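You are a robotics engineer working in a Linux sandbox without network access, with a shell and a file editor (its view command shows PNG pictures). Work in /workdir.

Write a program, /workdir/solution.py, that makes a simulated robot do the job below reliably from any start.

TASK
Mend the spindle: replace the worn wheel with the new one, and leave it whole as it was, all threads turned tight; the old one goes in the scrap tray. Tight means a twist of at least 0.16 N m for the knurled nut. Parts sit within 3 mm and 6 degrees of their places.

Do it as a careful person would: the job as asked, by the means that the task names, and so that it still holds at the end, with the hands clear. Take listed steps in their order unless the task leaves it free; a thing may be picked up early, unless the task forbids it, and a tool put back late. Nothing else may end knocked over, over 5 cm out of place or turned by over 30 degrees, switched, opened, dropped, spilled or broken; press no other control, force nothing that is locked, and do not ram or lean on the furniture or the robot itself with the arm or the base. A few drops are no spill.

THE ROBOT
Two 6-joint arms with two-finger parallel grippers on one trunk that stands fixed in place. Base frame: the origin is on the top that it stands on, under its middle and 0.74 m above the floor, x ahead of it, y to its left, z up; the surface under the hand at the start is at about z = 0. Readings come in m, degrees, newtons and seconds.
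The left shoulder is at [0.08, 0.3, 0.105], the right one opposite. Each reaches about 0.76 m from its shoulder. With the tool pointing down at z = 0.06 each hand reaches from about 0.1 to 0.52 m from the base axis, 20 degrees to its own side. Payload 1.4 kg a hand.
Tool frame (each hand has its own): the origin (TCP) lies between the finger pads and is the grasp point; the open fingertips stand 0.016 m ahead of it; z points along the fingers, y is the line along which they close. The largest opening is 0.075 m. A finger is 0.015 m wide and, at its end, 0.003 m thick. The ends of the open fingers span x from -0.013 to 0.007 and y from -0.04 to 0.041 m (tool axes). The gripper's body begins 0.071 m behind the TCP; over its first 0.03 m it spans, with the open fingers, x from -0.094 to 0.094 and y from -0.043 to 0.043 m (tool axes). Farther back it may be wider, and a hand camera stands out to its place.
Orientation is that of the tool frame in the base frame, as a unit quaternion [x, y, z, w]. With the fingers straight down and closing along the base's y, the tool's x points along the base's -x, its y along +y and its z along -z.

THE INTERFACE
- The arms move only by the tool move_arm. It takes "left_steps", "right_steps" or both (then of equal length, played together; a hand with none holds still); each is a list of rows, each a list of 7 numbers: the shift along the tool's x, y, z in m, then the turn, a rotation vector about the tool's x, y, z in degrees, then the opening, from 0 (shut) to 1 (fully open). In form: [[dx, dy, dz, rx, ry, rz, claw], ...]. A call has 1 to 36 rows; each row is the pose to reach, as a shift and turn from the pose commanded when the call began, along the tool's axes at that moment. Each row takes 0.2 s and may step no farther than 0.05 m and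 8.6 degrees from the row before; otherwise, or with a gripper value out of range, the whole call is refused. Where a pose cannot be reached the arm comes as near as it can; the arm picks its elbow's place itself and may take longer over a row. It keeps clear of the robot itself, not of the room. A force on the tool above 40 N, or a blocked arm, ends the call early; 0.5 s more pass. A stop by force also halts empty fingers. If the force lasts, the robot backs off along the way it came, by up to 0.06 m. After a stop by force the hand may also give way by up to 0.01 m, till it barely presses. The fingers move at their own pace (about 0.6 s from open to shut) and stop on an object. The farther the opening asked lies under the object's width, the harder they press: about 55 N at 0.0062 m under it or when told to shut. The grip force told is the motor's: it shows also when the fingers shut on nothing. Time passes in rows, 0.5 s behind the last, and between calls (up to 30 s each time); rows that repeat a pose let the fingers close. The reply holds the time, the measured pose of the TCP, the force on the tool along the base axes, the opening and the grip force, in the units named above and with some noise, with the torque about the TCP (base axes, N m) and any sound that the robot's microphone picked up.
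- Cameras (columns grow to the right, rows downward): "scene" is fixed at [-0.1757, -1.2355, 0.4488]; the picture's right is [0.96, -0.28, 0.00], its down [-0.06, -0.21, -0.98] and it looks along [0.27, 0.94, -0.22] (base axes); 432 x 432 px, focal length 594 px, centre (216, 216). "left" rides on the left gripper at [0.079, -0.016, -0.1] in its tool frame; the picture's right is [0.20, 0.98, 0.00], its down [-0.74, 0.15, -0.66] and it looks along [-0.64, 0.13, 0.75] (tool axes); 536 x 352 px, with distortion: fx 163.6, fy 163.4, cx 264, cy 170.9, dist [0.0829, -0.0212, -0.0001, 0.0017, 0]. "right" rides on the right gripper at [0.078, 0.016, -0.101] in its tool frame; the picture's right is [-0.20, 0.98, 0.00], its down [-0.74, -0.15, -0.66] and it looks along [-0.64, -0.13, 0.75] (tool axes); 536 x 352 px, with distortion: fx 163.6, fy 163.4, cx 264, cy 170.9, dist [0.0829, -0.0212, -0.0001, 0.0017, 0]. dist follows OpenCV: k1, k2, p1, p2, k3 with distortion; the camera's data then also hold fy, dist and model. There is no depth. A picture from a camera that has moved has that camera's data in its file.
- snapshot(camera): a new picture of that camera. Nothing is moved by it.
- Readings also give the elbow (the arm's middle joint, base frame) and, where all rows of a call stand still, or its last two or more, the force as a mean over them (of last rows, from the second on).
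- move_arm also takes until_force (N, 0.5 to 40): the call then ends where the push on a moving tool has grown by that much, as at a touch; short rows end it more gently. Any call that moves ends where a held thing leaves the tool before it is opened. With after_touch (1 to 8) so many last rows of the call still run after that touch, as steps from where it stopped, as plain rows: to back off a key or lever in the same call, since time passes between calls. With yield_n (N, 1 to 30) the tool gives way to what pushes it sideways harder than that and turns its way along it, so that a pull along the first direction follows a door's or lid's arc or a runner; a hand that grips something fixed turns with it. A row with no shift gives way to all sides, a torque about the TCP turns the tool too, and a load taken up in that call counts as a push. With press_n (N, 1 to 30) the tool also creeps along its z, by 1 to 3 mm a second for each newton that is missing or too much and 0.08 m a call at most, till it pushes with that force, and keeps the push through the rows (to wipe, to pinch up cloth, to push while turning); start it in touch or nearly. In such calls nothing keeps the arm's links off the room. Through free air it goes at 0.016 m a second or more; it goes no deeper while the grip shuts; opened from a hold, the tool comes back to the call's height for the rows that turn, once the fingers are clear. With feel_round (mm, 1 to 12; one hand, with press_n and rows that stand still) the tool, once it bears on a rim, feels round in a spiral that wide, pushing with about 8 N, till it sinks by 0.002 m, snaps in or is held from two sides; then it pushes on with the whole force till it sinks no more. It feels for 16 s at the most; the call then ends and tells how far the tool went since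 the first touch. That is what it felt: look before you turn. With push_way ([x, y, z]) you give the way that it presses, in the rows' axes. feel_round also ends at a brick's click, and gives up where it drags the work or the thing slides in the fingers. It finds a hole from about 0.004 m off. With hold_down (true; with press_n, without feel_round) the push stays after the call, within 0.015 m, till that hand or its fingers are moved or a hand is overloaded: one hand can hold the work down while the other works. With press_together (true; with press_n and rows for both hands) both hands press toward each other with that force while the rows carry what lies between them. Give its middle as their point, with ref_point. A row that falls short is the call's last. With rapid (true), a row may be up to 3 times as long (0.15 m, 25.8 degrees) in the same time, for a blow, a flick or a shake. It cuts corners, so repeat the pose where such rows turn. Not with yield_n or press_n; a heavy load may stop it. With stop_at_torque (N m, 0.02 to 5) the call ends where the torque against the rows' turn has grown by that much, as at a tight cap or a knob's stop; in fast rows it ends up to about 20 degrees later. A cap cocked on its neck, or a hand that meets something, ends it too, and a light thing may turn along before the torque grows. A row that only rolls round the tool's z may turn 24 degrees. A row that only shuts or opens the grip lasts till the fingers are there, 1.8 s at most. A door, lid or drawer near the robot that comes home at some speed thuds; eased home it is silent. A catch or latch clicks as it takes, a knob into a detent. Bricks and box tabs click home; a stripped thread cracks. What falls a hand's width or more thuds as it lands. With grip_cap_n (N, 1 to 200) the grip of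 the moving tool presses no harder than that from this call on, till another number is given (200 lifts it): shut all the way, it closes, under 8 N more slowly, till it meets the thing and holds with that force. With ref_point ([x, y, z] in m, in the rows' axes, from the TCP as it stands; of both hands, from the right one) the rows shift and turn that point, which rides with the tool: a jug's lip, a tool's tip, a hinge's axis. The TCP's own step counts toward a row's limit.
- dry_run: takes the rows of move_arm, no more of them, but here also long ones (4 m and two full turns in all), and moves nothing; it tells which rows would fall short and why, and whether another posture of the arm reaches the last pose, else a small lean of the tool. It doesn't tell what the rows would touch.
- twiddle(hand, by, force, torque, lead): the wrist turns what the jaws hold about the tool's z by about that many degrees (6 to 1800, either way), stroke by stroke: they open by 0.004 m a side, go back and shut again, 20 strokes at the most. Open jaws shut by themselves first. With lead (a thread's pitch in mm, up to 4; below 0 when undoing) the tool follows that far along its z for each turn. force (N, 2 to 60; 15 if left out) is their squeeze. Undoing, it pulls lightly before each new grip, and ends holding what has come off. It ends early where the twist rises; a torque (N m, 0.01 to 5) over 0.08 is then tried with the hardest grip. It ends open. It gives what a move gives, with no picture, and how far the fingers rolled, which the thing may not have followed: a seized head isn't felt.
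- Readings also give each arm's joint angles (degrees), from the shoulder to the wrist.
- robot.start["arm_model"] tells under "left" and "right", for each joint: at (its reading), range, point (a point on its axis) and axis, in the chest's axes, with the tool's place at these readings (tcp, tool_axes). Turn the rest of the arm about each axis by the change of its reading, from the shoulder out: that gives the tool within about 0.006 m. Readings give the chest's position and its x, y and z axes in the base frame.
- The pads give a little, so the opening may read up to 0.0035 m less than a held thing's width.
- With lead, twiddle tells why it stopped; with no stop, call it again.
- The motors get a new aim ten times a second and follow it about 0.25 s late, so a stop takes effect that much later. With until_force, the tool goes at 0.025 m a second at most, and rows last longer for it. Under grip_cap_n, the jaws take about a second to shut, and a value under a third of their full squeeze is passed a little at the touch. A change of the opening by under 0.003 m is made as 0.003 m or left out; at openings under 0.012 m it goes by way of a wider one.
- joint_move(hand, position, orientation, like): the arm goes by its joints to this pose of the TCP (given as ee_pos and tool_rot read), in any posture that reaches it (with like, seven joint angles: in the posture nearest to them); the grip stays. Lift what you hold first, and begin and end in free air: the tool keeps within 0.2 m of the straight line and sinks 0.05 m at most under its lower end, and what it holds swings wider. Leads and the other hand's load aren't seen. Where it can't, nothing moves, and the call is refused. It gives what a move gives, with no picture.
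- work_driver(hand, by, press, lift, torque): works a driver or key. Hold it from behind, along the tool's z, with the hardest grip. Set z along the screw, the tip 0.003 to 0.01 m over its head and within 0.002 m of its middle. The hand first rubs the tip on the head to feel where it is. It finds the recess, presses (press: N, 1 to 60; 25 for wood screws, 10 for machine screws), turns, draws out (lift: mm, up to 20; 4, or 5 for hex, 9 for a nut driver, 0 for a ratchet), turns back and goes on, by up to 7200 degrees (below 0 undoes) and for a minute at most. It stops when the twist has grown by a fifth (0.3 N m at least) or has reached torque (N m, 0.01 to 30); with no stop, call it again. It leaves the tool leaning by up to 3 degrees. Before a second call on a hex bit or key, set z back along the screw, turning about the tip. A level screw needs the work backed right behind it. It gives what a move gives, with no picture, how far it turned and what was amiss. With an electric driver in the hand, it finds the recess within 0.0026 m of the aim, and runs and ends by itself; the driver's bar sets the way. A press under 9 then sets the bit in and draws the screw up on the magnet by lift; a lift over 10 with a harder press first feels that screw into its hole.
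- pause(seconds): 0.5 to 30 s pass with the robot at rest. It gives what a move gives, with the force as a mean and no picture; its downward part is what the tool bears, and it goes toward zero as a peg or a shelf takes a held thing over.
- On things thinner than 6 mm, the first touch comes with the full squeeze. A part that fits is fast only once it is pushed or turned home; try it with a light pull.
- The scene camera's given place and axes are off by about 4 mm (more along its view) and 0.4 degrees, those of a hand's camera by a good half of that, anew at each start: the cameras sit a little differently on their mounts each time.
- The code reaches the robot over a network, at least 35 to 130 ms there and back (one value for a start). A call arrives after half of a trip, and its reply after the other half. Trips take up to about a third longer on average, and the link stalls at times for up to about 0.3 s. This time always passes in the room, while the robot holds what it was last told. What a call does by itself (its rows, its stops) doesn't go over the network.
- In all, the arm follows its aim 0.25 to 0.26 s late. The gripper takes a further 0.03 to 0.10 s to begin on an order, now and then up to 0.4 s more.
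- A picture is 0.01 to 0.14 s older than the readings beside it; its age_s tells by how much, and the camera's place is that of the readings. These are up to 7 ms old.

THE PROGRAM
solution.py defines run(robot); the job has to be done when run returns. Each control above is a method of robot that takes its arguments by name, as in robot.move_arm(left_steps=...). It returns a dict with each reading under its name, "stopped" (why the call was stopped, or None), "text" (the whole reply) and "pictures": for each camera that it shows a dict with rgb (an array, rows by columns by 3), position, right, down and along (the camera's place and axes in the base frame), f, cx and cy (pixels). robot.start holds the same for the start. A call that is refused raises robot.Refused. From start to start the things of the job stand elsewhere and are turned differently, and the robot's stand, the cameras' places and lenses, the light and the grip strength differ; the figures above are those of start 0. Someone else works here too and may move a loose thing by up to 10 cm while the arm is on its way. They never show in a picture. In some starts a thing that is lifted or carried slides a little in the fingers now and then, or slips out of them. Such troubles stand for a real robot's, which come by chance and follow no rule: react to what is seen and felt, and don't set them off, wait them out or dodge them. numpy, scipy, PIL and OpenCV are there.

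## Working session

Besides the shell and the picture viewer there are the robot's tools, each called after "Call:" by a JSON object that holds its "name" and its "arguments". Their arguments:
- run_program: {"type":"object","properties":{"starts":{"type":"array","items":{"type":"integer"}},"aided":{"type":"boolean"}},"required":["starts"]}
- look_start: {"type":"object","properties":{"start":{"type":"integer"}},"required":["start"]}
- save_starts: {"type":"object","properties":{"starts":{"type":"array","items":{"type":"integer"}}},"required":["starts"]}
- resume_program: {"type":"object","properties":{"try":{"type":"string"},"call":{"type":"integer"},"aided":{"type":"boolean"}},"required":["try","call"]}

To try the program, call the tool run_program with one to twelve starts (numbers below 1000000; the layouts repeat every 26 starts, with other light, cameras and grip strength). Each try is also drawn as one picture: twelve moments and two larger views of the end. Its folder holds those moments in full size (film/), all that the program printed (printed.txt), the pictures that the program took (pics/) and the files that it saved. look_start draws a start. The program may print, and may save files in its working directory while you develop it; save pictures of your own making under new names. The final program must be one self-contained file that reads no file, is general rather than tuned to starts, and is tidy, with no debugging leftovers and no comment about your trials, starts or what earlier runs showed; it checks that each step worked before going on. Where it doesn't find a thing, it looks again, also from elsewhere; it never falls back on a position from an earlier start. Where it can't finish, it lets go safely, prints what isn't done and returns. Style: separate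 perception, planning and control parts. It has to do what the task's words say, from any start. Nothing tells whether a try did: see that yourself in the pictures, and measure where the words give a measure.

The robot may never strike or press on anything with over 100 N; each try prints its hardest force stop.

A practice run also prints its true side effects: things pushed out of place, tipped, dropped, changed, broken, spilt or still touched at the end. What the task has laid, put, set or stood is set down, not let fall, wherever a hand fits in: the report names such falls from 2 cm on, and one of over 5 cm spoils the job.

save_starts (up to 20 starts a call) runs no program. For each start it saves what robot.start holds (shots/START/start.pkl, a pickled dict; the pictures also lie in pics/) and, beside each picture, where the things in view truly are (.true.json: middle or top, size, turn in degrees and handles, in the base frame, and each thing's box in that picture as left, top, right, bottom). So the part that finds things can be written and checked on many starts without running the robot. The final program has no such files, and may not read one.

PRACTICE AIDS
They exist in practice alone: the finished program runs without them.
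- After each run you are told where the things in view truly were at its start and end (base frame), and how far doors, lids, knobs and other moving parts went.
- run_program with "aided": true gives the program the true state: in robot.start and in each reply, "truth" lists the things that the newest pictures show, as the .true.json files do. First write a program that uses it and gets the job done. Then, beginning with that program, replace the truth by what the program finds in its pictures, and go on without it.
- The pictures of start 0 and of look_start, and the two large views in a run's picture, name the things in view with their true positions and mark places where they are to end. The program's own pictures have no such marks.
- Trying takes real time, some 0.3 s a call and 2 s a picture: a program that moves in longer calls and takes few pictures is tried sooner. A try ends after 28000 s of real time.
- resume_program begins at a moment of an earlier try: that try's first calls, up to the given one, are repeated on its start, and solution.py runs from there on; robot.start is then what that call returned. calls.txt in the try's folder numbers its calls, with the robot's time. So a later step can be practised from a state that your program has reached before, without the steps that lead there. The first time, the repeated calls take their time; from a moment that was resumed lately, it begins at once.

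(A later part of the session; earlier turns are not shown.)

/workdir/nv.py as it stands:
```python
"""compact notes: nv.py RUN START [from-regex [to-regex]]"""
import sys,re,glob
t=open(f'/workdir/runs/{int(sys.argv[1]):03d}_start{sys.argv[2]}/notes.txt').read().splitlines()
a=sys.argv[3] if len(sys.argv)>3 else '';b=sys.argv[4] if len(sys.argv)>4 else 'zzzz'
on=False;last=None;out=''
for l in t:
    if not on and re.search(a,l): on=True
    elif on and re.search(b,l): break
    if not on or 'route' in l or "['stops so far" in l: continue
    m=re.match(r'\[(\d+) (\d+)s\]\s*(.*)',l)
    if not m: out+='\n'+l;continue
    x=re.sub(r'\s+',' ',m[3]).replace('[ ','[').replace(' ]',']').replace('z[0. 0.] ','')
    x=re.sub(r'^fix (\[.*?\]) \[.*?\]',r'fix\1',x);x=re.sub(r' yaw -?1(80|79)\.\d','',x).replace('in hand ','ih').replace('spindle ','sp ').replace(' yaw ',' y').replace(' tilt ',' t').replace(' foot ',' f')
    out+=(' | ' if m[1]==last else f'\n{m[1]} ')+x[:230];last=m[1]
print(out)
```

```bash
cd /workdir && cat src/p8_job.py src/dev.py
```

```text
class Job:
    """The steps of the repair."""

    STEPS = ((GUARD, "table"), (NUT, "table"), (FLANGE, "table"), (WORN_WHEEL, "tray"),
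             (NEW_WHEEL, "spindle"), (FLANGE, "spindle"), (NUT, "spindle"), (GUARD, "spindle"))
    NUT_FREE = NUT.seat + THREAD_LENGTH
    TIGHT = 0.45

    def __init__(self, robot):
        self.bench = Bench()
        left, right = self.hands = [Hand(robot, side, self.bench) for side in ("left", "right")]
        left.other, right.other = right, left
        self.bench.arms = [left.arm, right.arm]
        self.lookout = Lookout(robot, self.hands, self.bench)
        self.hand = right
        self.to_do = list(self.STEPS)

    def mend(self):
        self.lookout.survey()
        while self.to_do:
            self.bring(*self.to_do[0])
            del self.to_do[0]

    def bring(self, part, goal):
        for attempt in range(12):
            self.bench.setbacks = attempt
            try:
                checkpoint(self); note("STEP", part.name, goal)  #dbg
                if self.hand.part is None:
                    self.take(part, goal)
                if not self.hand.part.upside_down:
                    return {"table": self.park, "tray": self.scrap, "spindle": self.mount}[goal]()
                self.turn_over()
            except Trouble as trouble:
                print(f"Trouble: {trouble}.")
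                note("TROUBLE", trouble)  #dbg
                self.back_off()
        place = None if part.name in self.bench.lost else self.bench.place_of(part)
        if goal != "tray" or place is None or not lies_in_tray(self.bench, place):
            raise Trouble(f"the {part.name} could not be brought to the {goal}")

    def back_off(self):
        """Bring the hand straight up out of the work."""
        hand = self.hand
        if hand.part is None and hand.opening == 0:
            hand.set_opening(hand.width + 0.012)
        lowest = hand.now[2, 3] - 0.02 if hand.part is None else hand.load[2, 3]
        lift = (CLEAR if self.bench.from_shaft(hand.now) < 0.05 else TRAY_HOVER) - lowest
        if lift > 0.006:
            hand.move(raised(hand.now, lift), 0.04)

    def take(self, part, goal):
        """Take a part off the spindle or up from where it lies."""
        bench = self.bench
        for thing in (TRAY, part) if goal == "tray" else (part,):
            if thing.name in bench.lost:
                self.lookout.seek(bench.as_it_lies(thing))
        part = bench.as_it_lies(part)
        tool = self.reach(part, "rim" if part.upside_down else goal)
        hand, place = self.hand, bench.place_of(part)
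        if part is NUT and part.name in bench.stack:
            self.unscrew()
            hand.held = inverse(grasp_on(NUT, 0, NUT.tilts[0]))
        else:
            hand.settle(tool)
            hand.grip(part)
            hand.held = hand.holding(part, tool, place).held
        hand.part = part
        bench.forget(part)
        hand.move(raised(hand.now, place[2, 3] + rise_over(bench, part, place) - hand.load[2, 3]), 0.04)
        self.lookout.look(hand)
        note("  took", hand.side, hand.width, fmt(hand.held), tru(part.name))  #dbg

    def reach(self, part, goal):
        """Bring the open fingers round a part; gives the tool's pose for the grip."""
        def shift():
            if part.name in self.bench.stack:
                self.lookout.look_at_spindle(hand)
                return np.zeros(3)
            try:
                return apply(self.lookout.look_at(hand, part) - place, part.pad * EZ)
            except Trouble:
                hand.barred.append(hand.solve(tool))
                raise

        # The two hands don't place a part quite alike, so each new plan may be followed farther.
        for tolerance in (0.006, 0.012, 0.018):
            place, plan = self.bench.place_of(part), plan_grasp(self.hands, self.bench, part, goal)
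            if plan is None:
                self.shove(part)
                continue
            hand, tool = plan
            rise = max(HOVER, min(CLEAR + 0.02 - tool[2, 3], rise_over(self.bench, part, place)))
            self.bring_in(hand, raised(tool, rise), part.gap)
            moved = shift()
            if np.linalg.norm(moved) > tolerance:
                continue
            hand.settle(raised(pose(moved) @ tool, rise - 0.005), 0.002)
            if not hand.move(pose(moved) @ tool, until_force=GENTLE):
                hand.barred.append(hand.solve(tool))
                break
            moved = shift()
            if np.linalg.norm(moved) < 0.012:
                return pose(moved) @ tool
            self.back_off()
        raise Trouble(f"the fingers did not get round the {part.name}")

    def bring_in(self, hand, tool, opening):
        self.hand = hand
        hand.other.rest()
        hand.set_opening(opening)
        hand.travel(tool)

    def shove(self, part):
        """With the fingertips, bring a part out of a corner or from its rim onto a face."""
        plan = plan_shove(self.hands, self.bench, part) if part.name in self.bench.loose else None
        if plan is None:
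            self.bench.lost[part.name] = self.bench.place_of(part)[:3, 3]
            raise Trouble(f"no hand gets at the {part.name}")
        (hand, tool, way), top = plan, top_of(part, self.bench.place_of(part))
        self.bring_in(hand, raised(tool, TRAY_HOVER), SHUT)
        tool = pose(top_of(part, self.lookout.look_at(hand, part)) - top) @ tool
        note("SHOVE", hand.side, fmt(tool), way)  #dbg
        if apart(raised(tool, TRAY_HOVER), hand.now)[0] < 0.012:
            hand.drag(tool, way)
            hand.move(raised(hand.now, TRAY_HOVER))
            self.lookout.miss(part, self.lookout.look(hand))
        if part.name in self.bench.lost:
            self.lookout.seek(part)

    def carry_to_free_spot(self, goal):
        """Carry the held part over a spot that the camera shows to be bare; gives its pose there, or None."""
        hand = self.hand
        for _ in range(3):
            spot = plan_landing(hand, hand.joints, goal)
            if spot is None:
                break
            hand.travel(raised(spot, HOVER) @ inverse(hand.held))
            taken = covered_table(self.lookout.look(hand), around(spot[:3, 3], hand.part.radius + 0.012))
            note("  park", fmt(spot), taken.sum())  #dbg
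            if taken.sum() < 4:
                return spot
            self.bench.bare &= ~taken
        return None

    def park(self, goal="table"):
        spot = self.carry_to_free_spot(goal)
        if spot is None:
            raise Trouble(f"there is no free spot for the {self.hand.part.name}")
        self.set_down(spot, HOVER)

    def turn_over(self):
        """Stand the held part on its rim, and roll it on between loose fingers until it tips onto its other face."""
        hand, spot = self.hand, self.carry_to_free_spot("rim")
        if spot is None:
            return self.park()
        hand.drag(raised(spot, -0.014) @ inverse(hand.held), 0.04 * radial(heading(spot[:3, 2])), grip_cap_n=1.5)
        hand.look(); note("ROLLED", hand.width, fmt(hand.now), hand.reply[hand.side + "_wrist_force"], tru(hand.part.name))  #dbg
        self.leave(turned_over(hand.part), standing(apply(hand.now, PAD)), HOVER)

    def scrap(self):
        hand, bench = self.hand, self.bench
        for _ in range(3):
            if TRAY.name in bench.lost:
                self.lookout.seek(TRAY)
                hand.other.rest()
            tray = bench.place_of(TRAY)
            spot = plan_landing(hand, hand.joints, "tray")
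            if spot is None:
                break
            hand.travel(raised(spot, TRAY_HOVER) @ inverse(hand.held))
            moved = (self.lookout.look_at(hand, TRAY) - tray)[:3, 3]
            if np.linalg.norm(moved) < 0.025:
                if not lies_in_tray(bench, self.set_down(pose(moved) @ spot, TRAY_HOVER)):
                    raise Trouble("the worn wheel is not in the tray")
                return
        self.park("relay")
        raise Trouble("this hand does not get to the tray")

    def set_down(self, spot, rise):
        """Stand the held part on a spot; gives where it is seen afterwards."""
        hand = self.hand
        hand.touch_down(spot @ inverse(hand.held))
        return self.leave(hand.part, standing(hand.load[:3, 3], yaw_of(hand.load), spot[2, 3]), rise)

    def leave(self, part, place, rise):
        self.bench.enter(part, place)
        self.hand.let_go(self.hand.part)
        self.hand.move(raised(self.hand.now, rise))
        return self.lookout.look_at(self.hand, part)

    def mount(self):
        """Put the held part on its seat on the spindle."""
        hand, part = self.hand, self.hand.part
        seat = plan_landing(hand, hand.joints, "spindle")
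        if seat is None or not self.thread_on(raised(seat, -part.seat)):
            self.back_off()
            self.park("table" if hand is nearest(self.hands, self.bench.spindle[:3, 3])[0] else "relay")
            raise Trouble(f"the {part.name} does not go on the spindle in this grip")
        self.bench.enter_on_spindle(part, hand.load[2, 3])
        if part is NUT:
            self.screw_down()
        else:
            hand.let_go(part)
        hand.move(raised(hand.now, max(0.025, CLEAR + 0.015 - hand.now[2, 3])))
        if self.lookout.height_on_spindle(hand, part) > part.seat + 0.002:
            raise Trouble(f"the {part.name} is not down on its seat")
        self.bench.enter_on_spindle(part, part.seat)

    def thread_on(self, axis):
        """Lead the held part down over the shaft or the pins as far as it slides. False if it won't go."""
        def tool_at(height, aside=(0, 0), yaw=0.0):
            return axis @ standing(aside, yaw, height) @ inverse(self.hand.held)

        self.hand.travel(tool_at(CLEAR + 0.004))
        self.lookout.look_at_spindle(self.hand)
        for _ in range(3):
            self.line_up(tool_at)
            if self.slide_down(tool_at):
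                return True
        return False

    def line_up(self, tool_at):
        """Bring the held part, by sight, to just over where it enters."""
        hand, entry = self.hand, self.hand.part.entry
        hand.move(tool_at(entry + 0.012), 0.04)
        for height in (0.008, 0.005, 0.004, 0.003, 0.003):
            self.lookout.look_at_spindle(hand)
            distance, angle = apart(tool_at(hand.load[2, 3]) @ hand.held, hand.load)
            if height < 0.005 and distance < 0.0008 and angle < 1.2:
                return
            hand.creep(tool_at(entry + height))

    def slide_down(self, tool_at):
        """Lower the held part in short steps, and wiggle it where it sticks. False if it doesn't get down."""
        hand, part = self.hand, self.hand.part
        bottom = self.NUT_FREE if part is NUT else part.seat
        wiggles = [0.006, 0.0045, 0.003]
        for depth in (0.0, 0.004):
            hand.creep(tool_at(part.entry - depth))
        for _ in range(25):
            aim = max(hand.load[2, 3] - 0.009, bottom - 0.005)
            hand.move(tool_at(aim), 0.025)
            note("  in", round(aim, 4), fmt(inverse(self.bench.spindle) @ hand.load), hand.reply[hand.side + "_wrist_force"])  #dbg
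            if aim > bottom - 0.002 and hand.load[2, 3] < aim + 0.005:
                continue
            self.lookout.look_at_spindle(hand)
            if hand.load[2, 3] < bottom + 0.0025:
                hand.move(tool_at(hand.load[2, 3] - 0.002), rest=0)
                return True
            if not wiggles:
                break
            size, height = wiggles.pop(), hand.load[2, 3] - 0.0045
            note("WIGGLE", size)  #dbg
            hand.follow([hand.solve(tool_at(height, size * radial(angle), 700 * size * np.sin(np.radians(1.5 * angle))))
                         for angle in range(0, 721, 45)])
        return False

    def swing(self, yaw, height, step=7.5, **options):
        """Turn the hand about the shaft, as for a nut with its foot at that height. False if it stopped short."""
        hand = self.hand
        grasp = grasp_on(NUT, 0, NUT.tilts[0]) if hand.part is None else inverse(hand.held)
        turned = wrap(yaw - 180 - yaw_of(hand.now))
        yaws = np.linspace(yaw - turned, yaw, int(abs(turned) / step) + 2)[1:]
        path = [hand.solve(standing(self.bench.spindle[:3, 3], passed, height) @ grasp) for passed in yaws]
        return hand.follow(path, **options)

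    def stroke_ends(self):
        yaws = stroke_yaws(self.hand, self.bench)
        if len(yaws) < 5:
            raise Trouble("there is no room to turn the nut")
        return yaws[0], yaws[-1], (yaws[-1] - yaws[0]) / 360 * PITCH

    def unscrew(self):
        """Undo the nut stroke by stroke, until it comes up at a light pull."""
        hand, (low, high, lead) = self.hand, self.stroke_ends()
        height, nearly_free = self.bench.stack[NUT.name][1], self.NUT_FREE - 0.0013
        if height > nearly_free:
            # A nut that has fallen back on the thread's end may jam until it is turned in a little.
            self.swing(high, height, rest=1)
            hand.grip(NUT, 15)
        for stroke in range(int(2 * THREAD_LENGTH / lead)):
            self.swing(low, height, rest=1)
            if stroke % 4 == 0:
                height = self.lookout.height_on_spindle(hand, NUT)
            hand.grip(NUT)
            height = min(height + lead, self.NUT_FREE)
            self.swing(high, height)
            if height > nearly_free:
                before = hand.now[2, 3]
                self.swing(high, height + 0.008, rest=1)
                note("  pull", stroke, round(hand.now[2, 3] - before, 4))  #dbg
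                if hand.now[2, 3] - before > 0.0025:
                    return
                self.swing(high, height)
            hand.let_go(NUT)
        raise Trouble("the nut did not come off")

    def screw_down(self):
        """Run the held nut down its thread and turn it tight."""
        hand, (low, high, lead) = self.hand, self.stroke_ends()
        height = self.NUT_FREE
        for stroke in range(int(2 * THREAD_LENGTH / lead)):
            press = 0.003 if height > self.NUT_FREE - 0.002 else 0.0
            ran_free = self.swing(low, height - lead - press, stop_at_torque=0.2)
            note("  stroke", stroke, ran_free, round(height, 4), hand.width, hand.reply[hand.side + "_wrist_force"], hand.reply[hand.side + "_wrist_torque"])  #dbg
            hand.let_go(NUT)
            height = max(height - lead, NUT.seat)
            self.swing(high, height, rest=1)
            if stroke % 3 == 0 or not ran_free:
                height = self.lookout.height_on_spindle(hand, NUT)
            if stroke == 0 and height < NUT.seat + THREAD_LENGTH / 3:
                self.bench.enter_on_spindle(turned_over(NUT), height)
                raise Trouble("the thread does not take the nut this way up")
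            if not ran_free and height < NUT.seat + 0.002 and self.tighten(height):
                return
            hand.grip(NUT, 15)
        raise Trouble("the nut did not get tight")

    def tighten(self, height):
        """Turn the nut on in small steps until it resists enough. False if it keeps turning."""
        hand = self.hand
        start = yaw_of(hand.now) + 180
        hand.grip(NUT)
        for turned in np.arange(1.5, 50, 1.5):
            self.swing(start - turned, height)
            note("  tighten", turned, round(wrap(start - 180 - yaw_of(hand.now)), 1), hand.reply[hand.side + "_wrist_force"], hand.reply[hand.side + "_wrist_torque"])  #dbg
            if hand.twist > self.TIGHT:
                hand.let_go(NUT)
                return True
        return False

    def put_down_here(self):
        hand = self.hand
        if hand.part is not None:
            hand.move(raised(hand.now, -0.004 - hand.load[2, 3]), until_force=GENTLE / 2)
            hand.let_go(hand.part)

    def withdraw(self):
        """Put down what is still held and take the hands out of the way."""
        steps = [self.back_off, self.park, self.put_down_here] if self.hand.part is not None else []
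        steps += [self.back_off] if self.bench.spindle is not None else []
        for step in steps + [self.hand.rest, self.hand.other.rest]:
            try:
                step()
            except Exception as trouble:
                print(f"While withdrawing: {trouble}.")


def run(robot):
    job = Job(robot)
    try:
        job.mend()
        print("The new wheel is on, the nut is tight, the guard is back and the worn wheel lies in the scrap tray.")
    except Exception as trouble:
        print(f"Stopped: {trouble}.")
        print("Not done: " + ", ".join(f"{part.name} to the {goal}" for part, goal in job.to_do) + ".")
    job.withdraw()
import pickle as _pk, time as _tm, traceback as _tb
np.set_printoptions(precision=4, suppress=True, linewidth=200, legacy="1.25")
_LOG, _TXT, _FITS, _ST = [], [], [], {"n": 0, "t": 0, "truth": {}}
def note(*a): _TXT.append(f"[{_ST['n']} {_ST['t']:.0f}s] " + " ".join(str(x) for x in a))
def fmt(T): return f"{(T[:3,3]*1e3).round(1)} z{np.degrees(T[:2,2]).round(1)} yaw {heading(T[:3,0]):.1f}"
def tru(n):
    t = _ST["truth"].get({"guard": "wheel guard", "nut": "knurled nut", "flange": "wheel flange", "tray": "scrap tray"}.get(n, n))
    return f"T{t['centre'][:2]} foot {t['foot_top_z'][0]} yaw {t['yaw']:.0f} tilt {t['tilt']}" if t else ""
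_CK = {}
def checkpoint(j):
    b = j.bench
    _CK[_ST["n"]] = _pk.dumps(dict(start={k: v for k, v in j.hand.robot.start.items() if k not in ("pictures", "truth")}, todo=len(j.to_do), hand=j.hand.side, spindle=b.spindle, leaflets=b.leaflets, bare=b.bare, lost=b.lost, ud=[k for k, v in {**b.stack, **b.loose}.items() if v[0][-1] is True], stack={k: v[1] for k, v in b.stack.items()}, loose={k: v[1] for k, v in b.loose.items()},
        hands=[dict({k: v for k, v in h.__dict__.items() if k not in ("robot", "bench", "told", "arm", "other", "part", "gripped", "reply")}, base=h.arm.base, part=h.part and h.part.name, reply={k: v for k, v in h.reply.items() if k not in ("pictures", "truth")}) for h in j.hands]))
def restore(robot, blob):
    import base64, zlib
    d = _pk.loads(zlib.decompress(base64.b64decode(blob))); N = {t.name: t for t in (*STACK, NEW_WHEEL, TRAY)}
    N.update({k: turned_over(N[k]) for k in d.get("ud", [])})
    pic = dict(rgb=np.zeros((4, 4, 3)), f=1, cx=0, cy=0, right=EX, down=EY, along=EZ, position=EX)
    robot.start = dict(d["start"], pictures=dict(left=pic, right=pic)); j = Job(robot); b = j.bench
    b.spindle, b.leaflets, b.bare = d["spindle"], d["leaflets"], d["bare"]; b.stack = {k: (N[k], v) for k, v in d["stack"].items()}; b.loose = {k: (N[k], v) for k, v in d["loose"].items()}
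    b.lost = d.get("lost", {})
    for h, s in zip(j.hands, d["hands"]):
        h.arm.base = s.pop("base"); h.__dict__.update(s); h.gripped = h.part = N.get(s["part"])
        if h.side == d["hand"]: j.hand = h
    j.to_do = j.to_do[len(j.to_do) - d["todo"]:]; j.lookout.survey = lambda: None
    return j
_STD = {h+k for h in ('left_','right_') for k in ('ee_pos','tool_rot','wrist_force','wrist_torque','width','gripper_force','joint angles','elbow','mean force')} | {'text','clock','truth','pictures','chest position','chest axes','stopped','taken','stops so far',"left joints allow a turn about the tool's z of","right joints allow a turn about the tool's z of"}
class _Rec:
    def __init__(s, r):
        s._r = r; s.start = r.start; s.Refused = r.Refused; s._see(r.start); _LOG.append(dict(n=0, name="start", kw={}, r=r.start))
    def _see(s, r):
        for t in r.get("truth", []): _ST["truth"][t["name"]] = t
        for c, p in r.get("pictures", {}).items(): p["id"] = (_ST["n"], c)
    def __getattr__(s, name):
        def call(**kw):
            r = getattr(s._r, name)(**kw); _ST["n"] += 1; _ST["t"] = r.get("clock", _ST["t"]); s._see(r)
            _LOG.append(dict(n=_ST["n"], name=name, kw=kw, r=r))
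            ex = [l for l in r["text"].split("\n") if l.split(":")[0] not in _STD]
            if ex: note("EXTRA", ex)
            return r
        return call
_pi = Picture.__init__
def _pinit(s, d): _pi(s, d); s.id = d.get("id")
Picture.__init__ = _pinit
_VIEWS = []
_hl = Hand.look
def _hlook(h):
    v = _hl(h); b = h.bench
    _VIEWS.append(dict(id=v.picture.id, camera=v.camera, mount=h.mount, width=h.width, part=h.part and h.part.name, held=h.held, spindle=b.spindle, leaflets=b.leaflets, stack={k: x[1] for k, x in b.stack.items()}, loose={k: x[1] for k, x in b.loose.items()}))
    return v
Hand.look = _hlook
_run = run
def run(robot):
    t0 = _tm.time()
    try: _run(_Rec(robot))
    except Exception:
        note(_tb.format_exc()); print(_tb.format_exc()[-400:])
    finally:
        note("real", round(_tm.time() - t0))
        open("notes.txt", "w").write("\n".join(_TXT) + "\n"); _pk.dump(dict(log=_LOG, views=_VIEWS, ck=_CK), open("log.pkl", "wb"))
```

Call:
{"name": "run_program", "arguments": {"starts": [135,136,137,138,139,140,141,142,143,144,145,146]}}

```text
start 135: the program ran to its end; ended at 743 s after 426 calls; force stops 0; side effects: none; picture: runs/039_start135/film.png
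truly, at the start (base frame, m): new wheel middle [0.192, -0.216, 0.016], turned 87.0 degrees; wheel flange middle [0.2, -0.07, 0.113], turned -90.0 degrees; wheel guard middle [0.2, -0.07, 0.117], turned -90.0 degrees; worn wheel middle [0.2, -0.07, 0.09], turned -90.0 degrees; leaflet middle [0.415, -0.074, 0.133], turned -89.0 degrees; scrap tray middle [0.193, 0.19, 0.015], turned -79.0 degrees; guide pillar middle [0.099, -0.595, 0.053], turned -90.0 degrees; die spring middle [0.245, -0.665, 0.015], turned -90.0 degrees; die bush middle [0.18, -0.65, 0.011], turned -90.0 degrees; guide pillar middle [0.051, -0.595, 0.053], turned -90.0 degrees; punch middle [0.099, -0.64, 0.034], turned -90.0 degrees
truly, at the end (base frame, m): new wheel middle [0.2, -0.07, 0.09], turned 147.0 degrees; wheel flange middle [0.2, -0.07, 0.113], turned -80.0 degrees; wheel guard middle [0.2, -0.07, 0.117], turned -90.0 degrees; worn wheel middle [0.193, 0.194, 0.02], turned -69.0 degrees; scrap top [0.193, 0.19, 0.004], turned -79.0 degrees; guide pillar middle [0.099, -0.595, 0.053], turned -90.0 degrees; guide pillar middle [0.051, -0.595, 0.053], turned -90.0 degrees; punch middle [0.099, -0.64, 0.034], turned -90.0 degrees; die bush middle [0.18, -0.65, 0.011], turned -90.0 degrees; die spring middle [0.245, -0.665, 0.015], turned -90.0 degrees; punch middle [0.051, -0.64, 0.034], turned -90.0 degrees; scrap tray middle [0.193, 0.19, 0.015], turned -79.0 degrees; white tool block middle [0.075, -0.67, 0.013], turned -90.0 degrees; leaflet middle [0.415, -0.074, 0.133], turned -89.0 degrees
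Trouble: the guard slipped out of the fingers.
The new wheel is on, the nut is tight, the guard is back and the worn wheel lies in the scrap tray.

start 136: the program ran to its end; ended at 746 s after 433 calls; force stops 0; side effects: none; picture: runs/039_start136/film.png
truly, at the start (base frame, m): new wheel middle [0.026, -0.131, 0.016], turned -56.0 degrees; wheel flange middle [0.2, 0.03, 0.113], turned -90.0 degrees; wheel guard middle [0.2, 0.03, 0.117], turned -90.0 degrees; knurled nut middle [0.2, 0.03, 0.127], turned -90.0 degrees; worn wheel middle [0.2, 0.03, 0.09], turned -90.0 degrees; scrap tray middle [0.241, 0.243, 0.015], turned -49.0 degrees; leaflet middle [0.487, -0.104, 0.133], turned -98.0 degrees; die spring middle [0.245, -0.565, 0.015], turned -90.0 degrees; die bush middle [0.18, -0.55, 0.011], turned -90.0 degrees; white tool block middle [0.075, -0.57, 0.013], turned -90.0 degrees; lid knob middle [0.15, 0.62, 0.01], turned -90.0 degrees
truly, at the end (base frame, m): new wheel middle [0.2, 0.03, 0.09], turned -67.0 degrees; wheel flange middle [0.2, 0.03, 0.113], turned -89.0 degrees; wheel guard middle [0.2, 0.03, 0.117], turned -90.0 degrees; knurled nut middle [0.2, 0.03, 0.127], turned -46.0 degrees; worn wheel middle [0.244, 0.246, 0.02], turned -40.0 degrees; guide pillar middle [0.099, -0.495, 0.053], turned -90.0 degrees; punch middle [0.099, -0.54, 0.034], turned -90.0 degrees; guide pillar middle [0.051, -0.495, 0.053], turned -90.0 degrees; die bush middle [0.18, -0.55, 0.011], turned -90.0 degrees; die spring middle [0.245, -0.565, 0.015], turned -90.0 degrees; punch middle [0.051, -0.54, 0.034], turned -90.0 degrees; lid knob middle [0.15, 0.62, 0.01], turned -90.0 degrees; white tool block middle [0.075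, -0.57, 0.013], turned -90.0 degrees; scrap tray middle [0.241, 0.243, 0.015], turned -49.0 degrees; tumbler lid middle [0.22, 0.765, 0.011], turned -90.0 degrees; spring board middle [0.035, 0.725, 0.01], turned -90.0 degrees
Trouble: the worn wheel slipped out of the fingers.
Trouble: the left hand felt nothing under it.
The new wheel is on, the nut is tight, the guard is back and the worn wheel lies in the scrap tray.

start 137: the program ran to its end; ended at 739 s after 424 calls; force stops 0; side effects: none; picture: runs/039_start137/film.png
truly, at the start (base frame, m): new wheel middle [0.168, -0.435, 0.016], turned -25.0 degrees; wheel flange middle [0.2, -0.17, 0.113], turned -90.0 degrees; wheel guard middle [0.2, -0.17, 0.117], turned -90.0 degrees; worn wheel middle [0.2, -0.17, 0.09], turned -90.0 degrees; leaflet middle [0.459, -0.083, 0.133], turned -93.0 degrees; lid knob middle [0.15, 0.42, 0.01], turned -90.0 degrees; scrap tray middle [0.215, 0.075, 0.015], turned -51.0 degrees; tumbler lid middle [0.22, 0.565, 0.011], turned -90.0 degrees
truly, at the end (base frame, m): new wheel middle [0.2, -0.17, 0.09], turned 94.0 degrees; wheel flange middle [0.2, -0.17, 0.113], turned -85.0 degrees; wheel guard middle [0.2, -0.17, 0.117], turned -90.0 degrees; worn wheel middle [0.216, 0.077, 0.02], turned -59.0 degrees; scrap top [0.215, 0.075, 0.004], turned -51.0 degrees; lid knob middle [0.15, 0.42, 0.01], turned -90.0 degrees; guide pillar middle [0.099, -0.695, 0.053], turned -90.0 degrees; guide pillar middle [0.051, -0.695, 0.053], turned -90.0 degrees; die bush middle [0.18, -0.75, 0.011], turned -90.0 degrees; punch middle [0.051, -0.74, 0.034], turned -90.0 degrees; die spring middle [0.245, -0.765, 0.015], turned -90.0 degrees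; white tool block middle [0.075, -0.77, 0.013], turned -90.0 degrees; scrap tray middle [0.215, 0.075, 0.015], turned -51.0 degrees
The new wheel is on, the nut is tight, the guard is back and the worn wheel lies in the scrap tray.

start 138: the program ran to its end; ended at 736 s after 416 calls; force stops 0; side effects: none; picture: runs/039_start138/film.png
truly, at the start (base frame, m): new wheel middle [0.246, -0.272, 0.016], turned 173.0 degrees; wheel flange middle [0.2, -0.07, 0.113], turned -90.0 degrees; wheel guard middle [0.2, -0.07, 0.117], turned -90.0 degrees; worn wheel middle [0.2, -0.07, 0.09], turned -90.0 degrees; scrap tray middle [0.186, 0.22, 0.015], turned -100.0 degrees; leaflet middle [0.462, -0.077, 0.133], turned -91.0 degrees; guide pillar middle [0.099, -0.595, 0.053], turned -90.0 degrees; die spring middle [0.245, -0.665, 0.015], turned -90.0 degrees; guide pillar middle [0.051, -0.595, 0.053], turned -90.0 degrees; punch middle [0.099, -0.64, 0.034], turned -90.0 degrees; punch middle [0.051, -0.64, 0.034], turned -90.0 degrees
truly, at the end (base frame, m): new wheel middle [0.2, -0.07, 0.09], turned -117.0 degrees; wheel flange middle [0.2, -0.07, 0.113], turned -90.0 degrees; wheel guard middle [0.2, -0.07, 0.117], turned -90.0 degrees; worn wheel middle [0.19, 0.222, 0.02], turned -20.0 degrees; scrap top [0.186, 0.22, 0.004], turned -100.0 degrees; guide pillar middle [0.099, -0.595, 0.053], turned -90.0 degrees; guide pillar middle [0.051, -0.595, 0.053], turned -90.0 degrees; punch middle [0.099, -0.64, 0.034], turned -90.0 degrees; die bush middle [0.18, -0.65, 0.011], turned -90.0 degrees; scrap tray middle [0.186, 0.22, 0.015], turned -100.0 degrees; die spring middle [0.245, -0.665, 0.015], turned -90.0 degrees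; tumbler lid middle [0.22, 0.665, 0.011], turned -90.0 degrees; punch middle [0.051, -0.64, 0.034], turned -90.0 degrees; white tool block middle [0.075, -0.67, 0.013], turned -90.0 degrees
The new wheel is on, the nut is tight, the guard is back and the worn wheel lies in the scrap tray.

start 139: the program ran to its end; ended at 741 s after 419 calls; force stops 0; side effects: none; picture: runs/039_start139/film.png
truly, at the start (base frame, m): new wheel middle [0.118, -0.457, 0.016], turned -47.0 degrees; wheel flange middle [0.2, -0.17, 0.113], turned -90.0 degrees; wheel guard middle [0.2, -0.17, 0.117], turned -90.0 degrees; worn wheel middle [0.2, -0.17, 0.09], turned -90.0 degrees; scrap top [0.283, 0.134, 0.004], turned -96.0 degrees; leaflet middle [0.449, -0.185, 0.133], turned -93.0 degrees; scrap tray middle [0.283, 0.134, 0.015], turned -96.0 degrees; lid knob middle [0.15, 0.42, 0.01], turned -90.0 degrees; tumbler lid middle [0.22, 0.565, 0.011], turned -90.0 degrees; bowl nut middle [0.035, 0.42, 0.014], turned -90.0 degrees; thick washer middle [0.035, 0.485, 0.017], turned -90.0 degrees; coil spring middle [0.035, 0.53, 0.027], turned -90.0 degrees; spring board middle [0.035, 0.525, 0.01], turned -90.0 degrees
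truly, at the end (base frame, m): new wheel middle [0.2, -0.17, 0.09], turned 93.0 degrees; wheel flange middle [0.2, -0.17, 0.113], turned -90.0 degrees; wheel guard middle [0.2, -0.17, 0.117], turned -90.0 degrees; worn wheel middle [0.282, 0.137, 0.02], turned -81.0 degrees; scrap top [0.283, 0.134, 0.004], turned -96.0 degrees; lid knob middle [0.15, 0.42, 0.01], turned -90.0 degrees; tumbler lid middle [0.22, 0.565, 0.011], turned -90.0 degrees; bowl nut middle [0.035, 0.42, 0.014], turned -90.0 degrees; thick washer middle [0.035, 0.485, 0.017], turned -90.0 degrees; coil spring middle [0.035, 0.53, 0.027], turned -90.0 degrees; spring board middle [0.035, 0.525, 0.01], turned -90.0 degrees; guide pillar middle [0.099, -0.695, 0.053], turned -90.0 degrees; guide pillar middle [0.051, -0.695, 0.053], turned -90.0 degrees; die bush middle [0.18, -0.75, 0.011], turned -90.0 degrees; leaflet middle [0.449, -0.185, 0.133], turned -93.0 degrees; scrap tray middle [0.283, 0.134, 0.015], turned -96.0 degrees
The new wheel is on, the nut is tight, the guard is back and the worn wheel lies in the scrap tray.

start 140: the program ran to its end; ended at 741 s after 427 calls; force stops 0; side effects: none; picture: runs/039_start140/film.png
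truly, at the start (base frame, m): new wheel middle [0.27, -0.081, 0.016], turned -167.0 degrees; wheel flange middle [0.2, 0.08, 0.113], turned -90.0 degrees; wheel guard middle [0.2, 0.08, 0.117], turned -90.0 degrees; worn wheel middle [0.2, 0.08, 0.09], turned -90.0 degrees; scrap top [0.24, 0.309, 0.004], turned -72.0 degrees; scrap tray middle [0.24, 0.309, 0.015], turned -72.0 degrees; leaflet middle [0.459, 0.146, 0.133], turned -94.0 degrees; die spring middle [0.245, -0.515, 0.015], turned -90.0 degrees; die bush middle [0.18, -0.5, 0.011], turned -90.0 degrees; guide pillar middle [0.099, -0.445, 0.053], turned -90.0 degrees; punch middle [0.099, -0.49, 0.034], turned -90.0 degrees; guide pillar middle [0.051, -0.445, 0.053], turned -90.0 degrees; punch middle [0.051, -0.49, 0.034], turned -90.0 degrees; white tool block middle [0.075, -0.52, 0.013], turned -90.0 degrees; lid knob middle [0.15, 0.67, 0.01], turned -90.0 degrees
truly, at the end (base frame, m): new wheel middle [0.2, 0.08, 0.09], turned 173.0 degrees; wheel flange middle [0.2, 0.08, 0.113], turned -90.0 degrees; wheel guard middle [0.2, 0.08, 0.117], turned -90.0 degrees; worn wheel middle [0.24, 0.309, 0.02], turned -1.0 degrees; scrap top [0.24, 0.309, 0.004], turned -72.0 degrees; guide pillar middle [0.099, -0.445, 0.053], turned -90.0 degrees; punch middle [0.099, -0.49, 0.034], turned -90.0 degrees; die bush middle [0.18, -0.5, 0.011], turned -90.0 degrees; guide pillar middle [0.051, -0.445, 0.053], turned -90.0 degrees; die spring middle [0.245, -0.515, 0.015], turned -90.0 degrees; punch middle [0.051, -0.49, 0.034], turned -90.0 degrees; white tool block middle [0.075, -0.52, 0.013], turned -90.0 degrees; scrap tray middle [0.24, 0.309, 0.015], turned -72.0 degrees; lid knob middle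 [0.15, 0.67, 0.01], turned -90.0 degrees; bowl nut middle [0.035, 0.67, 0.014], turned -90.0 degrees; thick washer middle [0.035, 0.735, 0.017], turned -90.0 degrees
The new wheel is on, the nut is tight, the guard is back and the worn wheel lies in the scrap tray.

start 141: the program ran to its end; ended at 745 s after 431 calls; force stops 0; side effects: none; picture: runs/039_start141/film.png
truly, at the start (base frame, m): new wheel middle [0.304, -0.131, 0.016], turned -67.0 degrees; wheel flange middle [0.2, -0.07, 0.113], turned -90.0 degrees; wheel guard middle [0.2, -0.07, 0.117], turned -90.0 degrees; worn wheel middle [0.2, -0.07, 0.09], turned -90.0 degrees; scrap top [0.235, 0.181, 0.004], turned -56.0 degrees; leaflet middle [0.459, -0.188, 0.133], turned -89.0 degrees; scrap tray middle [0.235, 0.181, 0.015], turned -56.0 degrees; die spring middle [0.245, -0.665, 0.015], turned -90.0 degrees; die bush middle [0.18, -0.65, 0.011], turned -90.0 degrees; guide pillar middle [0.051, -0.595, 0.053], turned -90.0 degrees; punch middle [0.099, -0.64, 0.034], turned -90.0 degrees; punch middle [0.051, -0.64, 0.034], turned -90.0 degrees
truly, at the end (base frame, m): new wheel middle [0.2, -0.07, 0.09], turned -17.0 degrees; wheel flange middle [0.2, -0.07, 0.113], turned -90.0 degrees; wheel guard middle [0.2, -0.07, 0.117], turned -90.0 degrees; worn wheel middle [0.234, 0.183, 0.02], turned -80.0 degrees; scrap top [0.235, 0.181, 0.004], turned -56.0 degrees; guide pillar middle [0.099, -0.595, 0.053], turned -90.0 degrees; guide pillar middle [0.051, -0.595, 0.053], turned -90.0 degrees; punch middle [0.099, -0.64, 0.034], turned -90.0 degrees; die bush middle [0.18, -0.65, 0.011], turned -90.0 degrees; punch middle [0.051, -0.64, 0.034],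 turned -90.0 degrees; die spring middle [0.245, -0.665, 0.015], turned -90.0 degrees; white tool block middle [0.075, -0.67, 0.013], turned -90.0 degrees; scrap tray middle [0.235, 0.181, 0.015], turned -56.0 degrees; leaflet middle [0.459, -0.188, 0.133], turned -89.0 degrees
Trouble: the new wheel does not lie as it did.
The new wheel is on, the nut is tight, the guard is back and the worn wheel lies in the scrap tray.

start 142: the program ran to its end; ended at 741 s after 425 calls; force stops 0; side effects: none; picture: runs/039_start142/film.png
truly, at the start (base frame, m): new wheel middle [0.173, -0.482, 0.016], turned 146.0 degrees; wheel flange middle [0.2, -0.17, 0.113], turned -90.0 degrees; wheel guard middle [0.2, -0.17, 0.117], turned -90.0 degrees; worn wheel middle [0.2, -0.17, 0.09], turned -90.0 degrees; scrap top [0.149, 0.059, 0.004], turned -86.0 degrees; leaflet middle [0.427, -0.105, 0.133], turned -88.0 degrees; lid knob middle [0.15, 0.42, 0.01], turned -90.0 degrees; tumbler lid middle [0.22, 0.565, 0.011], turned -90.0 degrees; scrap tray middle [0.149, 0.059, 0.015], turned -86.0 degrees
truly, at the end (base frame, m): new wheel middle [0.2, -0.17, 0.09], turned -115.0 degrees; wheel flange middle [0.2, -0.17, 0.113], turned -92.0 degrees; wheel guard middle [0.2, -0.17, 0.117], turned -90.0 degrees; worn wheel middle [0.149, 0.061, 0.02], turned -49.0 degrees; scrap top [0.149, 0.059, 0.004], turned -86.0 degrees; lid knob middle [0.15, 0.42, 0.01], turned -90.0 degrees; tumbler lid middle [0.22, 0.565, 0.011], turned -90.0 degrees; guide pillar middle [0.099, -0.695, 0.053], turned -90.0 degrees; guide pillar middle [0.051, -0.695, 0.053], turned -90.0 degrees; die bush middle [0.18, -0.75, 0.011], turned -90.0 degrees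; punch middle [0.051, -0.74, 0.034], turned -90.0 degrees; die spring middle [0.245, -0.765, 0.015], turned -90.0 degrees; white tool block middle [0.075, -0.77, 0.013], turned -90.0 degrees; leaflet middle [0.427, -0.105, 0.133], turned -88.0 degrees; scrap tray middle [0.149, 0.059, 0.015], turned -86.0 degrees
The new wheel is on, the nut is tight, the guard is back and the worn wheel lies in the scrap tray.

start 143: the program ran to its end; ended at 713 s after 419 calls; force stops 0; side effects: none; picture: runs/039_start143/film.png
truly, at the start (base frame, m): new wheel middle [0.249, -0.339, 0.016], turned -159.0 degrees; wheel flange middle [0.2, -0.17, 0.113], turned -90.0 degrees; wheel guard middle [0.2, -0.17, 0.117], turned -90.0 degrees; worn wheel middle [0.2, -0.17, 0.09], turned -90.0 degrees; scrap top [0.176, 0.129, 0.004], turned -78.0 degrees; leaflet middle [0.484, -0.078, 0.133], turned -88.0 degrees; lid knob middle [0.15, 0.42, 0.01], turned -90.0 degrees; scrap tray middle [0.176, 0.129, 0.015], turned -78.0 degrees; tumbler lid middle [0.22, 0.565, 0.011], turned -90.0 degrees
truly, at the end (base frame, m): new wheel middle [0.2, -0.17, 0.09], turned -89.0 degrees; wheel flange middle [0.2, -0.17, 0.113], turned -90.0 degrees; wheel guard middle [0.2, -0.17, 0.117], turned -90.0 degrees; worn wheel middle [0.176, 0.133, 0.02], turned -60.0 degrees; lid knob middle [0.15, 0.42, 0.01], turned -90.0 degrees; guide pillar middle [0.099, -0.695, 0.053], turned -90.0 degrees; guide pillar middle [0.051, -0.695, 0.053], turned -90.0 degrees; punch middle [0.099, -0.74, 0.034], turned -90.0 degrees; die bush middle [0.18, -0.75, 0.011], turned -90.0 degrees; punch middle [0.051, -0.74, 0.034], turned -90.0 degrees; scrap tray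 middle [0.176, 0.129, 0.015], turned -78.0 degrees; die spring middle [0.245, -0.765, 0.015], turned -90.0 degrees; white tool block middle [0.075, -0.77, 0.013], turned -90.0 degrees
The new wheel is on, the nut is tight, the guard is back and the worn wheel lies in the scrap tray.

start 144: the program ran to its end; ended at 743 s after 431 calls; force stops 0; side effects: none; picture: runs/039_start144/film.png
truly, at the start (base frame, m): new wheel middle [0.225, -0.373, 0.016], turned -88.0 degrees; wheel flange middle [0.2, -0.17, 0.113], turned -90.0 degrees; wheel guard middle [0.2, -0.17, 0.117], turned -90.0 degrees; knurled nut middle [0.2, -0.17, 0.127], turned -90.0 degrees; worn wheel middle [0.2, -0.17, 0.09], turned -90.0 degrees; scrap top [0.163, 0.1, 0.004], turned -96.0 degrees; leaflet middle [0.429, -0.143, 0.133], turned -91.0 degrees; lid knob middle [0.15, 0.42, 0.01], turned -90.0 degrees; scrap tray middle [0.163, 0.1, 0.015], turned -96.0 degrees; tumbler lid middle [0.22, 0.565, 0.011], turned -90.0 degrees; spring board middle [0.035, 0.525, 0.01], turned -90.0 degrees
truly, at the end (base frame, m): new wheel middle [0.2, -0.17, 0.09], turned 2.0 degrees; wheel flange middle [0.2, -0.17, 0.113], turned -77.0 degrees; wheel guard middle [0.2, -0.17, 0.117], turned -90.0 degrees; knurled nut middle [0.2, -0.17, 0.127], turned -38.0 degrees; worn wheel middle [0.164, 0.102, 0.02], turned -60.0 degrees; scrap top [0.163, 0.1, 0.004], turned -96.0 degrees; lid knob middle [0.15, 0.42, 0.01], turned -90.0 degrees; spring board middle [0.035, 0.525, 0.01], turned -90.0 degrees; guide pillar middle [0.099, -0.695, 0.053], turned -90.0 degrees; guide pillar middle [0.051, -0.695, 0.053], turned -90.0 degrees; die bush middle [0.18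, -0.75, 0.011], turned -90.0 degrees; punch middle [0.051, -0.74, 0.034], turned -90.0 degrees; die spring middle [0.245, -0.765, 0.015], turned -90.0 degrees; leaflet middle [0.429, -0.143, 0.133], turned -91.0 degrees; scrap tray middle [0.163, 0.1, 0.015], turned -96.0 degrees; white tool block middle [0.075, -0.77, 0.013], turned -90.0 degrees
The new wheel is on, the nut is tight, the guard is back and the worn wheel lies in the scrap tray.

start 145: the program ran to its end; ended at 769 s after 446 calls; force stops 0; side effects: none; picture: runs/039_start145/film.png
truly, at the start (base frame, m): new wheel middle [0.21, -0.377, 0.016], turned 157.0 degrees; wheel flange middle [0.2, -0.17, 0.113], turned -90.0 degrees; wheel guard middle [0.2, -0.17, 0.117], turned -90.0 degrees; worn wheel middle [0.2, -0.17, 0.09], turned -90.0 degrees; scrap top [0.2, 0.055, 0.004], turned -72.0 degrees; leaflet middle [0.429, -0.094, 0.133], turned -86.0 degrees; scrap tray middle [0.2, 0.055, 0.015], turned -72.0 degrees; tumbler lid middle [0.22, 0.565, 0.011], turned -90.0 degrees
truly, at the end (base frame, m): new wheel middle [0.2, -0.17, 0.09], turned -94.0 degrees; wheel flange middle [0.2, -0.17, 0.113], turned -90.0 degrees; wheel guard middle [0.2, -0.17, 0.117], turned -90.0 degrees; worn wheel middle [0.204, 0.056, 0.02], turned -70.0 degrees; scrap top [0.2, 0.055, 0.004], turned -72.0 degrees; guide pillar middle [0.099, -0.695, 0.053], turned -90.0 degrees; guide pillar middle [0.051, -0.695, 0.053], turned -90.0 degrees; die bush middle [0.18, -0.75, 0.011], turned -90.0 degrees; punch middle [0.051, -0.74, 0.034], turned -90.0 degrees; die spring middle [0.245, -0.765, 0.015], turned -90.0 degrees; white tool block middle [0.075, -0.77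, 0.013], turned -90.0 degrees; leaflet middle [0.429, -0.094, 0.133], turned -86.0 degrees; scrap tray middle [0.2, 0.055, 0.015], turned -72.0 degrees
Trouble: the guard slipped out of the fingers.
The new wheel is on, the nut is tight, the guard is back and the worn wheel lies in the scrap tray.

start 146: the program ran to its end; ended at 732 s after 429 calls; force stops 0; side effects: none; picture: runs/039_start146/film.png
truly, at the start (base frame, m): new wheel middle [0.151, -0.248, 0.016], turned 80.0 degrees; wheel flange middle [0.15, -0.02, 0.113], turned -90.0 degrees; wheel guard middle [0.15, -0.02, 0.117], turned -90.0 degrees; worn wheel middle [0.15, -0.02, 0.09], turned -90.0 degrees; scrap top [0.267, 0.262, 0.004], turned -51.0 degrees; scrap tray middle [0.267, 0.262, 0.015], turned -51.0 degrees; die spring middle [0.195, -0.615, 0.015], turned -90.0 degrees; die bush middle [0.13, -0.6, 0.011], turned -90.0 degrees; guide pillar middle [0.049, -0.545, 0.053], turned -90.0 degrees; guide pillar middle [0.001, -0.545, 0.053], turned -90.0 degrees; white tool block middle [0.025, -0.62, 0.013], turned -90.0 degrees; leaflet middle [0.36, -0.113, 0.133], turned -96.0 degrees; lid knob middle [0.1, 0.57, 0.01], turned -90.0 degrees
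truly, at the end (base frame, m): new wheel middle [0.15, -0.02, 0.09], turned 140.0 degrees; wheel flange middle [0.15, -0.02, 0.113], turned -87.0 degrees; wheel guard middle [0.15, -0.02, 0.117], turned -90.0 degrees; worn wheel middle [0.271, 0.267, 0.02], turned -30.0 degrees; scrap top [0.267, 0.262, 0.004], turned -51.0 degrees; guide pillar middle [0.049, -0.545, 0.053], turned -90.0 degrees; lid knob middle [0.1, 0.57, 0.01], turned -90.0 degrees; die bush middle [0.13, -0.6, 0.011], turned -90.0 degrees; guide pillar middle [0.001, -0.545, 0.053], turned -90.0 degrees; die spring middle [0.195, -0.615, 0.015], turned -90.0 degrees; punch middle [0.049, -0.59, 0.034], turned -90.0 degrees; scrap tray middle [0.267, 0.262, 0.015], turned -51.0 degrees; punch middle [0.001, -0.59, 0.034], turned -90.0 degrees; white tool block middle [0.025, -0.62, 0.013], turned -90.0 degrees; bowl nut middle [-0.015, 0.57, 0.014], turned -90.0 degrees; thick washer middle [-0.015, 0.635, 0.017], turned -90.0 degrees
The new wheel is on, the nut is tight, the guard is back and the worn wheel lies in the scrap tray.
```

```bash
cd /workdir && OMP_NUM_THREADS=1 python3 nv.py 39 136 "STEP worn" "STEP new" | cut -c1-260
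```

```text
181 STEP worn wheel tray
184 sp 0.92 205 | fix[0.1 0.7 -0.6]
187 sp 0.88 259 | fix[-0.1 -0.4 -0.7]
191 EXTRA ['stopped in row 11 (left hand): the held thing left the tool; the commanded pose is now the measured one'] | STOP left stopped in row 11 (left hand): the held thing left the tool; the commanded pose is now the measured one 0.0008 0.2
192 resync (0.00024494897427833047, 0.16000911211395255) 0.0 | TROUBLE the worn wheel slipped out of the fingers
193 STEP worn wheel tray
194 sp 1.0 122 | fix[-0.7 0.3 1.] | on sp worn wheel 0.96 114 [-0.1 0.1 74.4] z[-0. 0.6] y0.0 
196 sp 0.94 215 | fix[-0.3 -0.3 -0.1]
199 sp 0.9 266 | fix[0.2 0.3 -0.6]
202 ih[(0.87, 93)] | took left 0.0524 [4.6 -0.9 24.8] z[-19.5 0.2] 
204 ih[(0.86, 93)] | look at tray [241.5 245.6 -0.9] y130.2 [(0.8, 148)] 
206 EXTRA ["left hand out of reach, approached as far as the arm can: row 1 (row 1: the arm would meet the robot's body; short by 0.004 m and 0.0 degrees)"] | STOP left None 0.0079 0.5
207 resync (0.00019999999999997797, 0.0) 0.0524 | TROUBLE the left hand felt nothing under it
208 STEP worn wheel tray
209 ih[(0.81, 75)] | look at tray [241.4 244.6 -0.7] y130.1 [(0.8, 152)] 
214 down -0.005 [241.9 243.6 4.1] z[-0.1 0.4] y-9.9 [-1.1, -0.3, 5.6]
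218 look at worn wheel [241.4 244.6 4.1] y-9.9 [(0.84, 61)] 
```

```bash
cd /workdir && for s in 135 145; do echo == $s; grep -n -B6 -A22 "TROUBLE" runs/039_start$s/notes.txt | cut -c1-220; done
```

```text
== 135
31-[34 62s]   route right 4 0.025 [0.012 0.038] [-42. -14. 114.  55.   1.  -2.]
32-[36 67s]     in hand [(0.86, 220)]
33-[36 67s]   park [ 270. -480.    0.] z[ 0. -0.] yaw -100.0 0
34-[37 69s] EXTRA ['stopped in row 4 (right hand): the held thing left the tool; the commanded pose is now the measured one']
35-[37 69s] STOP right stopped in row 4 (right hand): the held thing left the tool; the commanded pose is now the measured one 0.0036 0.5
36-[38 70s]   resync (0.00020000000000003348, 0.0) 0.0
37:[38 70s] TROUBLE the guard slipped out of the fingers
38-[39 70s] STEP guard table
39-[39 70s]   route right 2 0.025 [0.098 0.115] [-41. -15. 101.  76.   0.   0.]
40-[41 72s]   find guard [('[ 269.4 -474.    -0.2] z[0. 0.] yaw -93.9', 0.86, 172, '')] 
41-[41 72s]   route right 2 0.025 [0.085 0.034] [-40. -15. 114.  55.   0.  -0.]
42-[41 72s]   route right 2 0.025 [0.038 0.038] [-40. -14. 114.  55.  -2.   5.]
43-[42 76s]   route right 2 0.025 [0.081 0.025] [-40. -15. 114.  55.   0.  -0.]
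44-[44 78s]   look at guard [ 270.7 -474.    -0.2] z[0. 0.] yaw -93.9 [(0.82, 206)] 
45-[47 81s]   look at guard [ 271.2 -474.3   -0.4] z[0. 0.] yaw -93.9 [(0.82, 226)] 
46-[52 86s]     in hand [(0.85, 227)]
47-[52 86s]   took right 0.025 [41.2 -1.7 95. ] z[-24.8   1. ] yaw -123.6 
48-[52 86s]   route right 2 0.025 [0.031 0.038] [-41. -14. 114.  54.  -1.   5.]
49-[52 86s]   route right 2 0.025 [0.031 0.038] [-41. -14. 114.  54.  -1.   5.]
50-[54 89s]     in hand [(0.85, 226)]
51-[54 89s]   park [ 270. -480.    0.] z[ 0. -0.] yaw -100.0 0
52-[59 93s]   down -0.005 [ 267.8 -477.6    0.4] z[ 0.1 -0.3] yaw -100.0 [0.4, 1.6, 7.4]
53-[63 97s]   look at guard [ 268.8 -476.3   -0.1] z[0. 0.] yaw -100.0 [(0.82, 212)] 
54-[63 97s] STEP nut table
55-[63 97s]   route right 3 0.025 [0.023 0.02 ] [59. -3. 98. 74.  0. -1.]
56-[63 97s]   route right 3 0.025 [0.015 0.04 ] [-19.  22.  93.  53.  -0.   1.]
57-[64 99s]   route right 3 0.025 [0.025 0.03 ] [59. -3. 95. 76.  0. -1.]
58-[66 103s]     spindle 0.85 258
59-[66 103s]   fix [ 0.7 -0.5 -1.4] [ 0.3 -0.4  0. ]
== 145
271-[405 710s]   took right 0.025 [48.9 -1.8 92. ] z[-28.8   1. ] yaw -136.4 
272-[405 710s]   route right 4 0.025 [0.03  0.014] [ 44. -28.  97.  81.  -1.   4.]
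273-[405 710s]   route right 4 0.025 [0.03  0.018] [ 44. -28.  96.  82.  -1.   4.]
274-[406 713s] EXTRA ['stopped in row 6 (right hand): the held thing left the tool; the commanded pose is now the measured one']
275-[406 713s] STOP right stopped in row 6 (right hand): the held thing left the tool; the commanded pose is now the measured one 0.3223 71.7
276-[407 714s]   resync (0.00041231056256174083, 0.15761001085488038) 0.0
277:[407 714s] TROUBLE the guard slipped out of the fingers
278-[408 714s] STEP guard spindle
279-[408 714s]   route right 2 0.025 [0.088 0.1  ] [-29. -10.  98.  72.   0.   0.]
280-[410 716s]   find guard [('[ 316.5 -487.6    0.1] z[0. 0.] yaw -69.3', 0.73, 143, '')] 
281-[410 716s]   route right 2 0.025 [0.078 0.034] [-38. -10. 112.  48.   4.  -7.]
282-[410 716s]   route right 4 0.025 [0.038 0.014] [ 46. -28.  97.  81.  -3.   5.]
283-[411 728s]   route right 2 0.025 [0.081 0.025] [-38. -10. 112.  48.   4.  -7.]
284-[413 730s]   look at guard [ 317.6 -487.8    0.2] z[0. 0.] yaw -69.5 [(0.83, 218)] 
285-[416 734s]   look at guard [ 319.  -487.    -0.6] z[0. 0.] yaw -69.0 [(0.81, 233)] 
286-[422 740s]     in hand [(0.86, 241)]
287-[422 740s]   took right 0.0246 [49.4 -0.3 91.4] z[-29.4   0.2] yaw -137.0 
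288-[422 740s]   route right 4 0.025 [0.029 0.014] [ 46. -29.  97.  81.  -3.   6.]
289-[422 740s]   route right 4 0.025 [0.029 0.018] [ 46. -28.  96.  81.  -3.   6.]
290-[424 746s]     in hand [(0.82, 229)]
291-[424 746s]     spindle 0.66 118
292-[424 746s]   fix [-1.7  0.7 -0.8] [-0.1 -0.2  0.1] load [ -1.2  -1.7 150.4] z[0.4 0.4] yaw -0.1 held [49.  -0.3 92.5] z[-29.3   0.1] yaw -137.0 
293-[426 748s]     in hand [(0.7, 191)]
294-[426 748s]     spindle 0.58 116
295-[426 748s]   fix [ 1.  -0.9  0. ] [0.1 0.2 0.3] load [-2.  -3.7 94. ] z[0.5 0.7] yaw 0.1 held [48.8 -0.6 92.9] z[-29.3   0.4] yaw -136.8 
296-[428 750s]     in hand [(0.72, 196)]
297-[428 750s]     spindle 0.56 111
298-[428 750s]   fix [-0.8  0.2  0. ] [-0.  -0.2 -0. ] load [-1.6 -1.2 91.6] z[0.4 0.8] yaw 0.1 held [48.9 -0.6 92.8] z[-29.3   0.4] yaw -136.9 
299-[430 751s]     in hand [(0.67, 181)]
```

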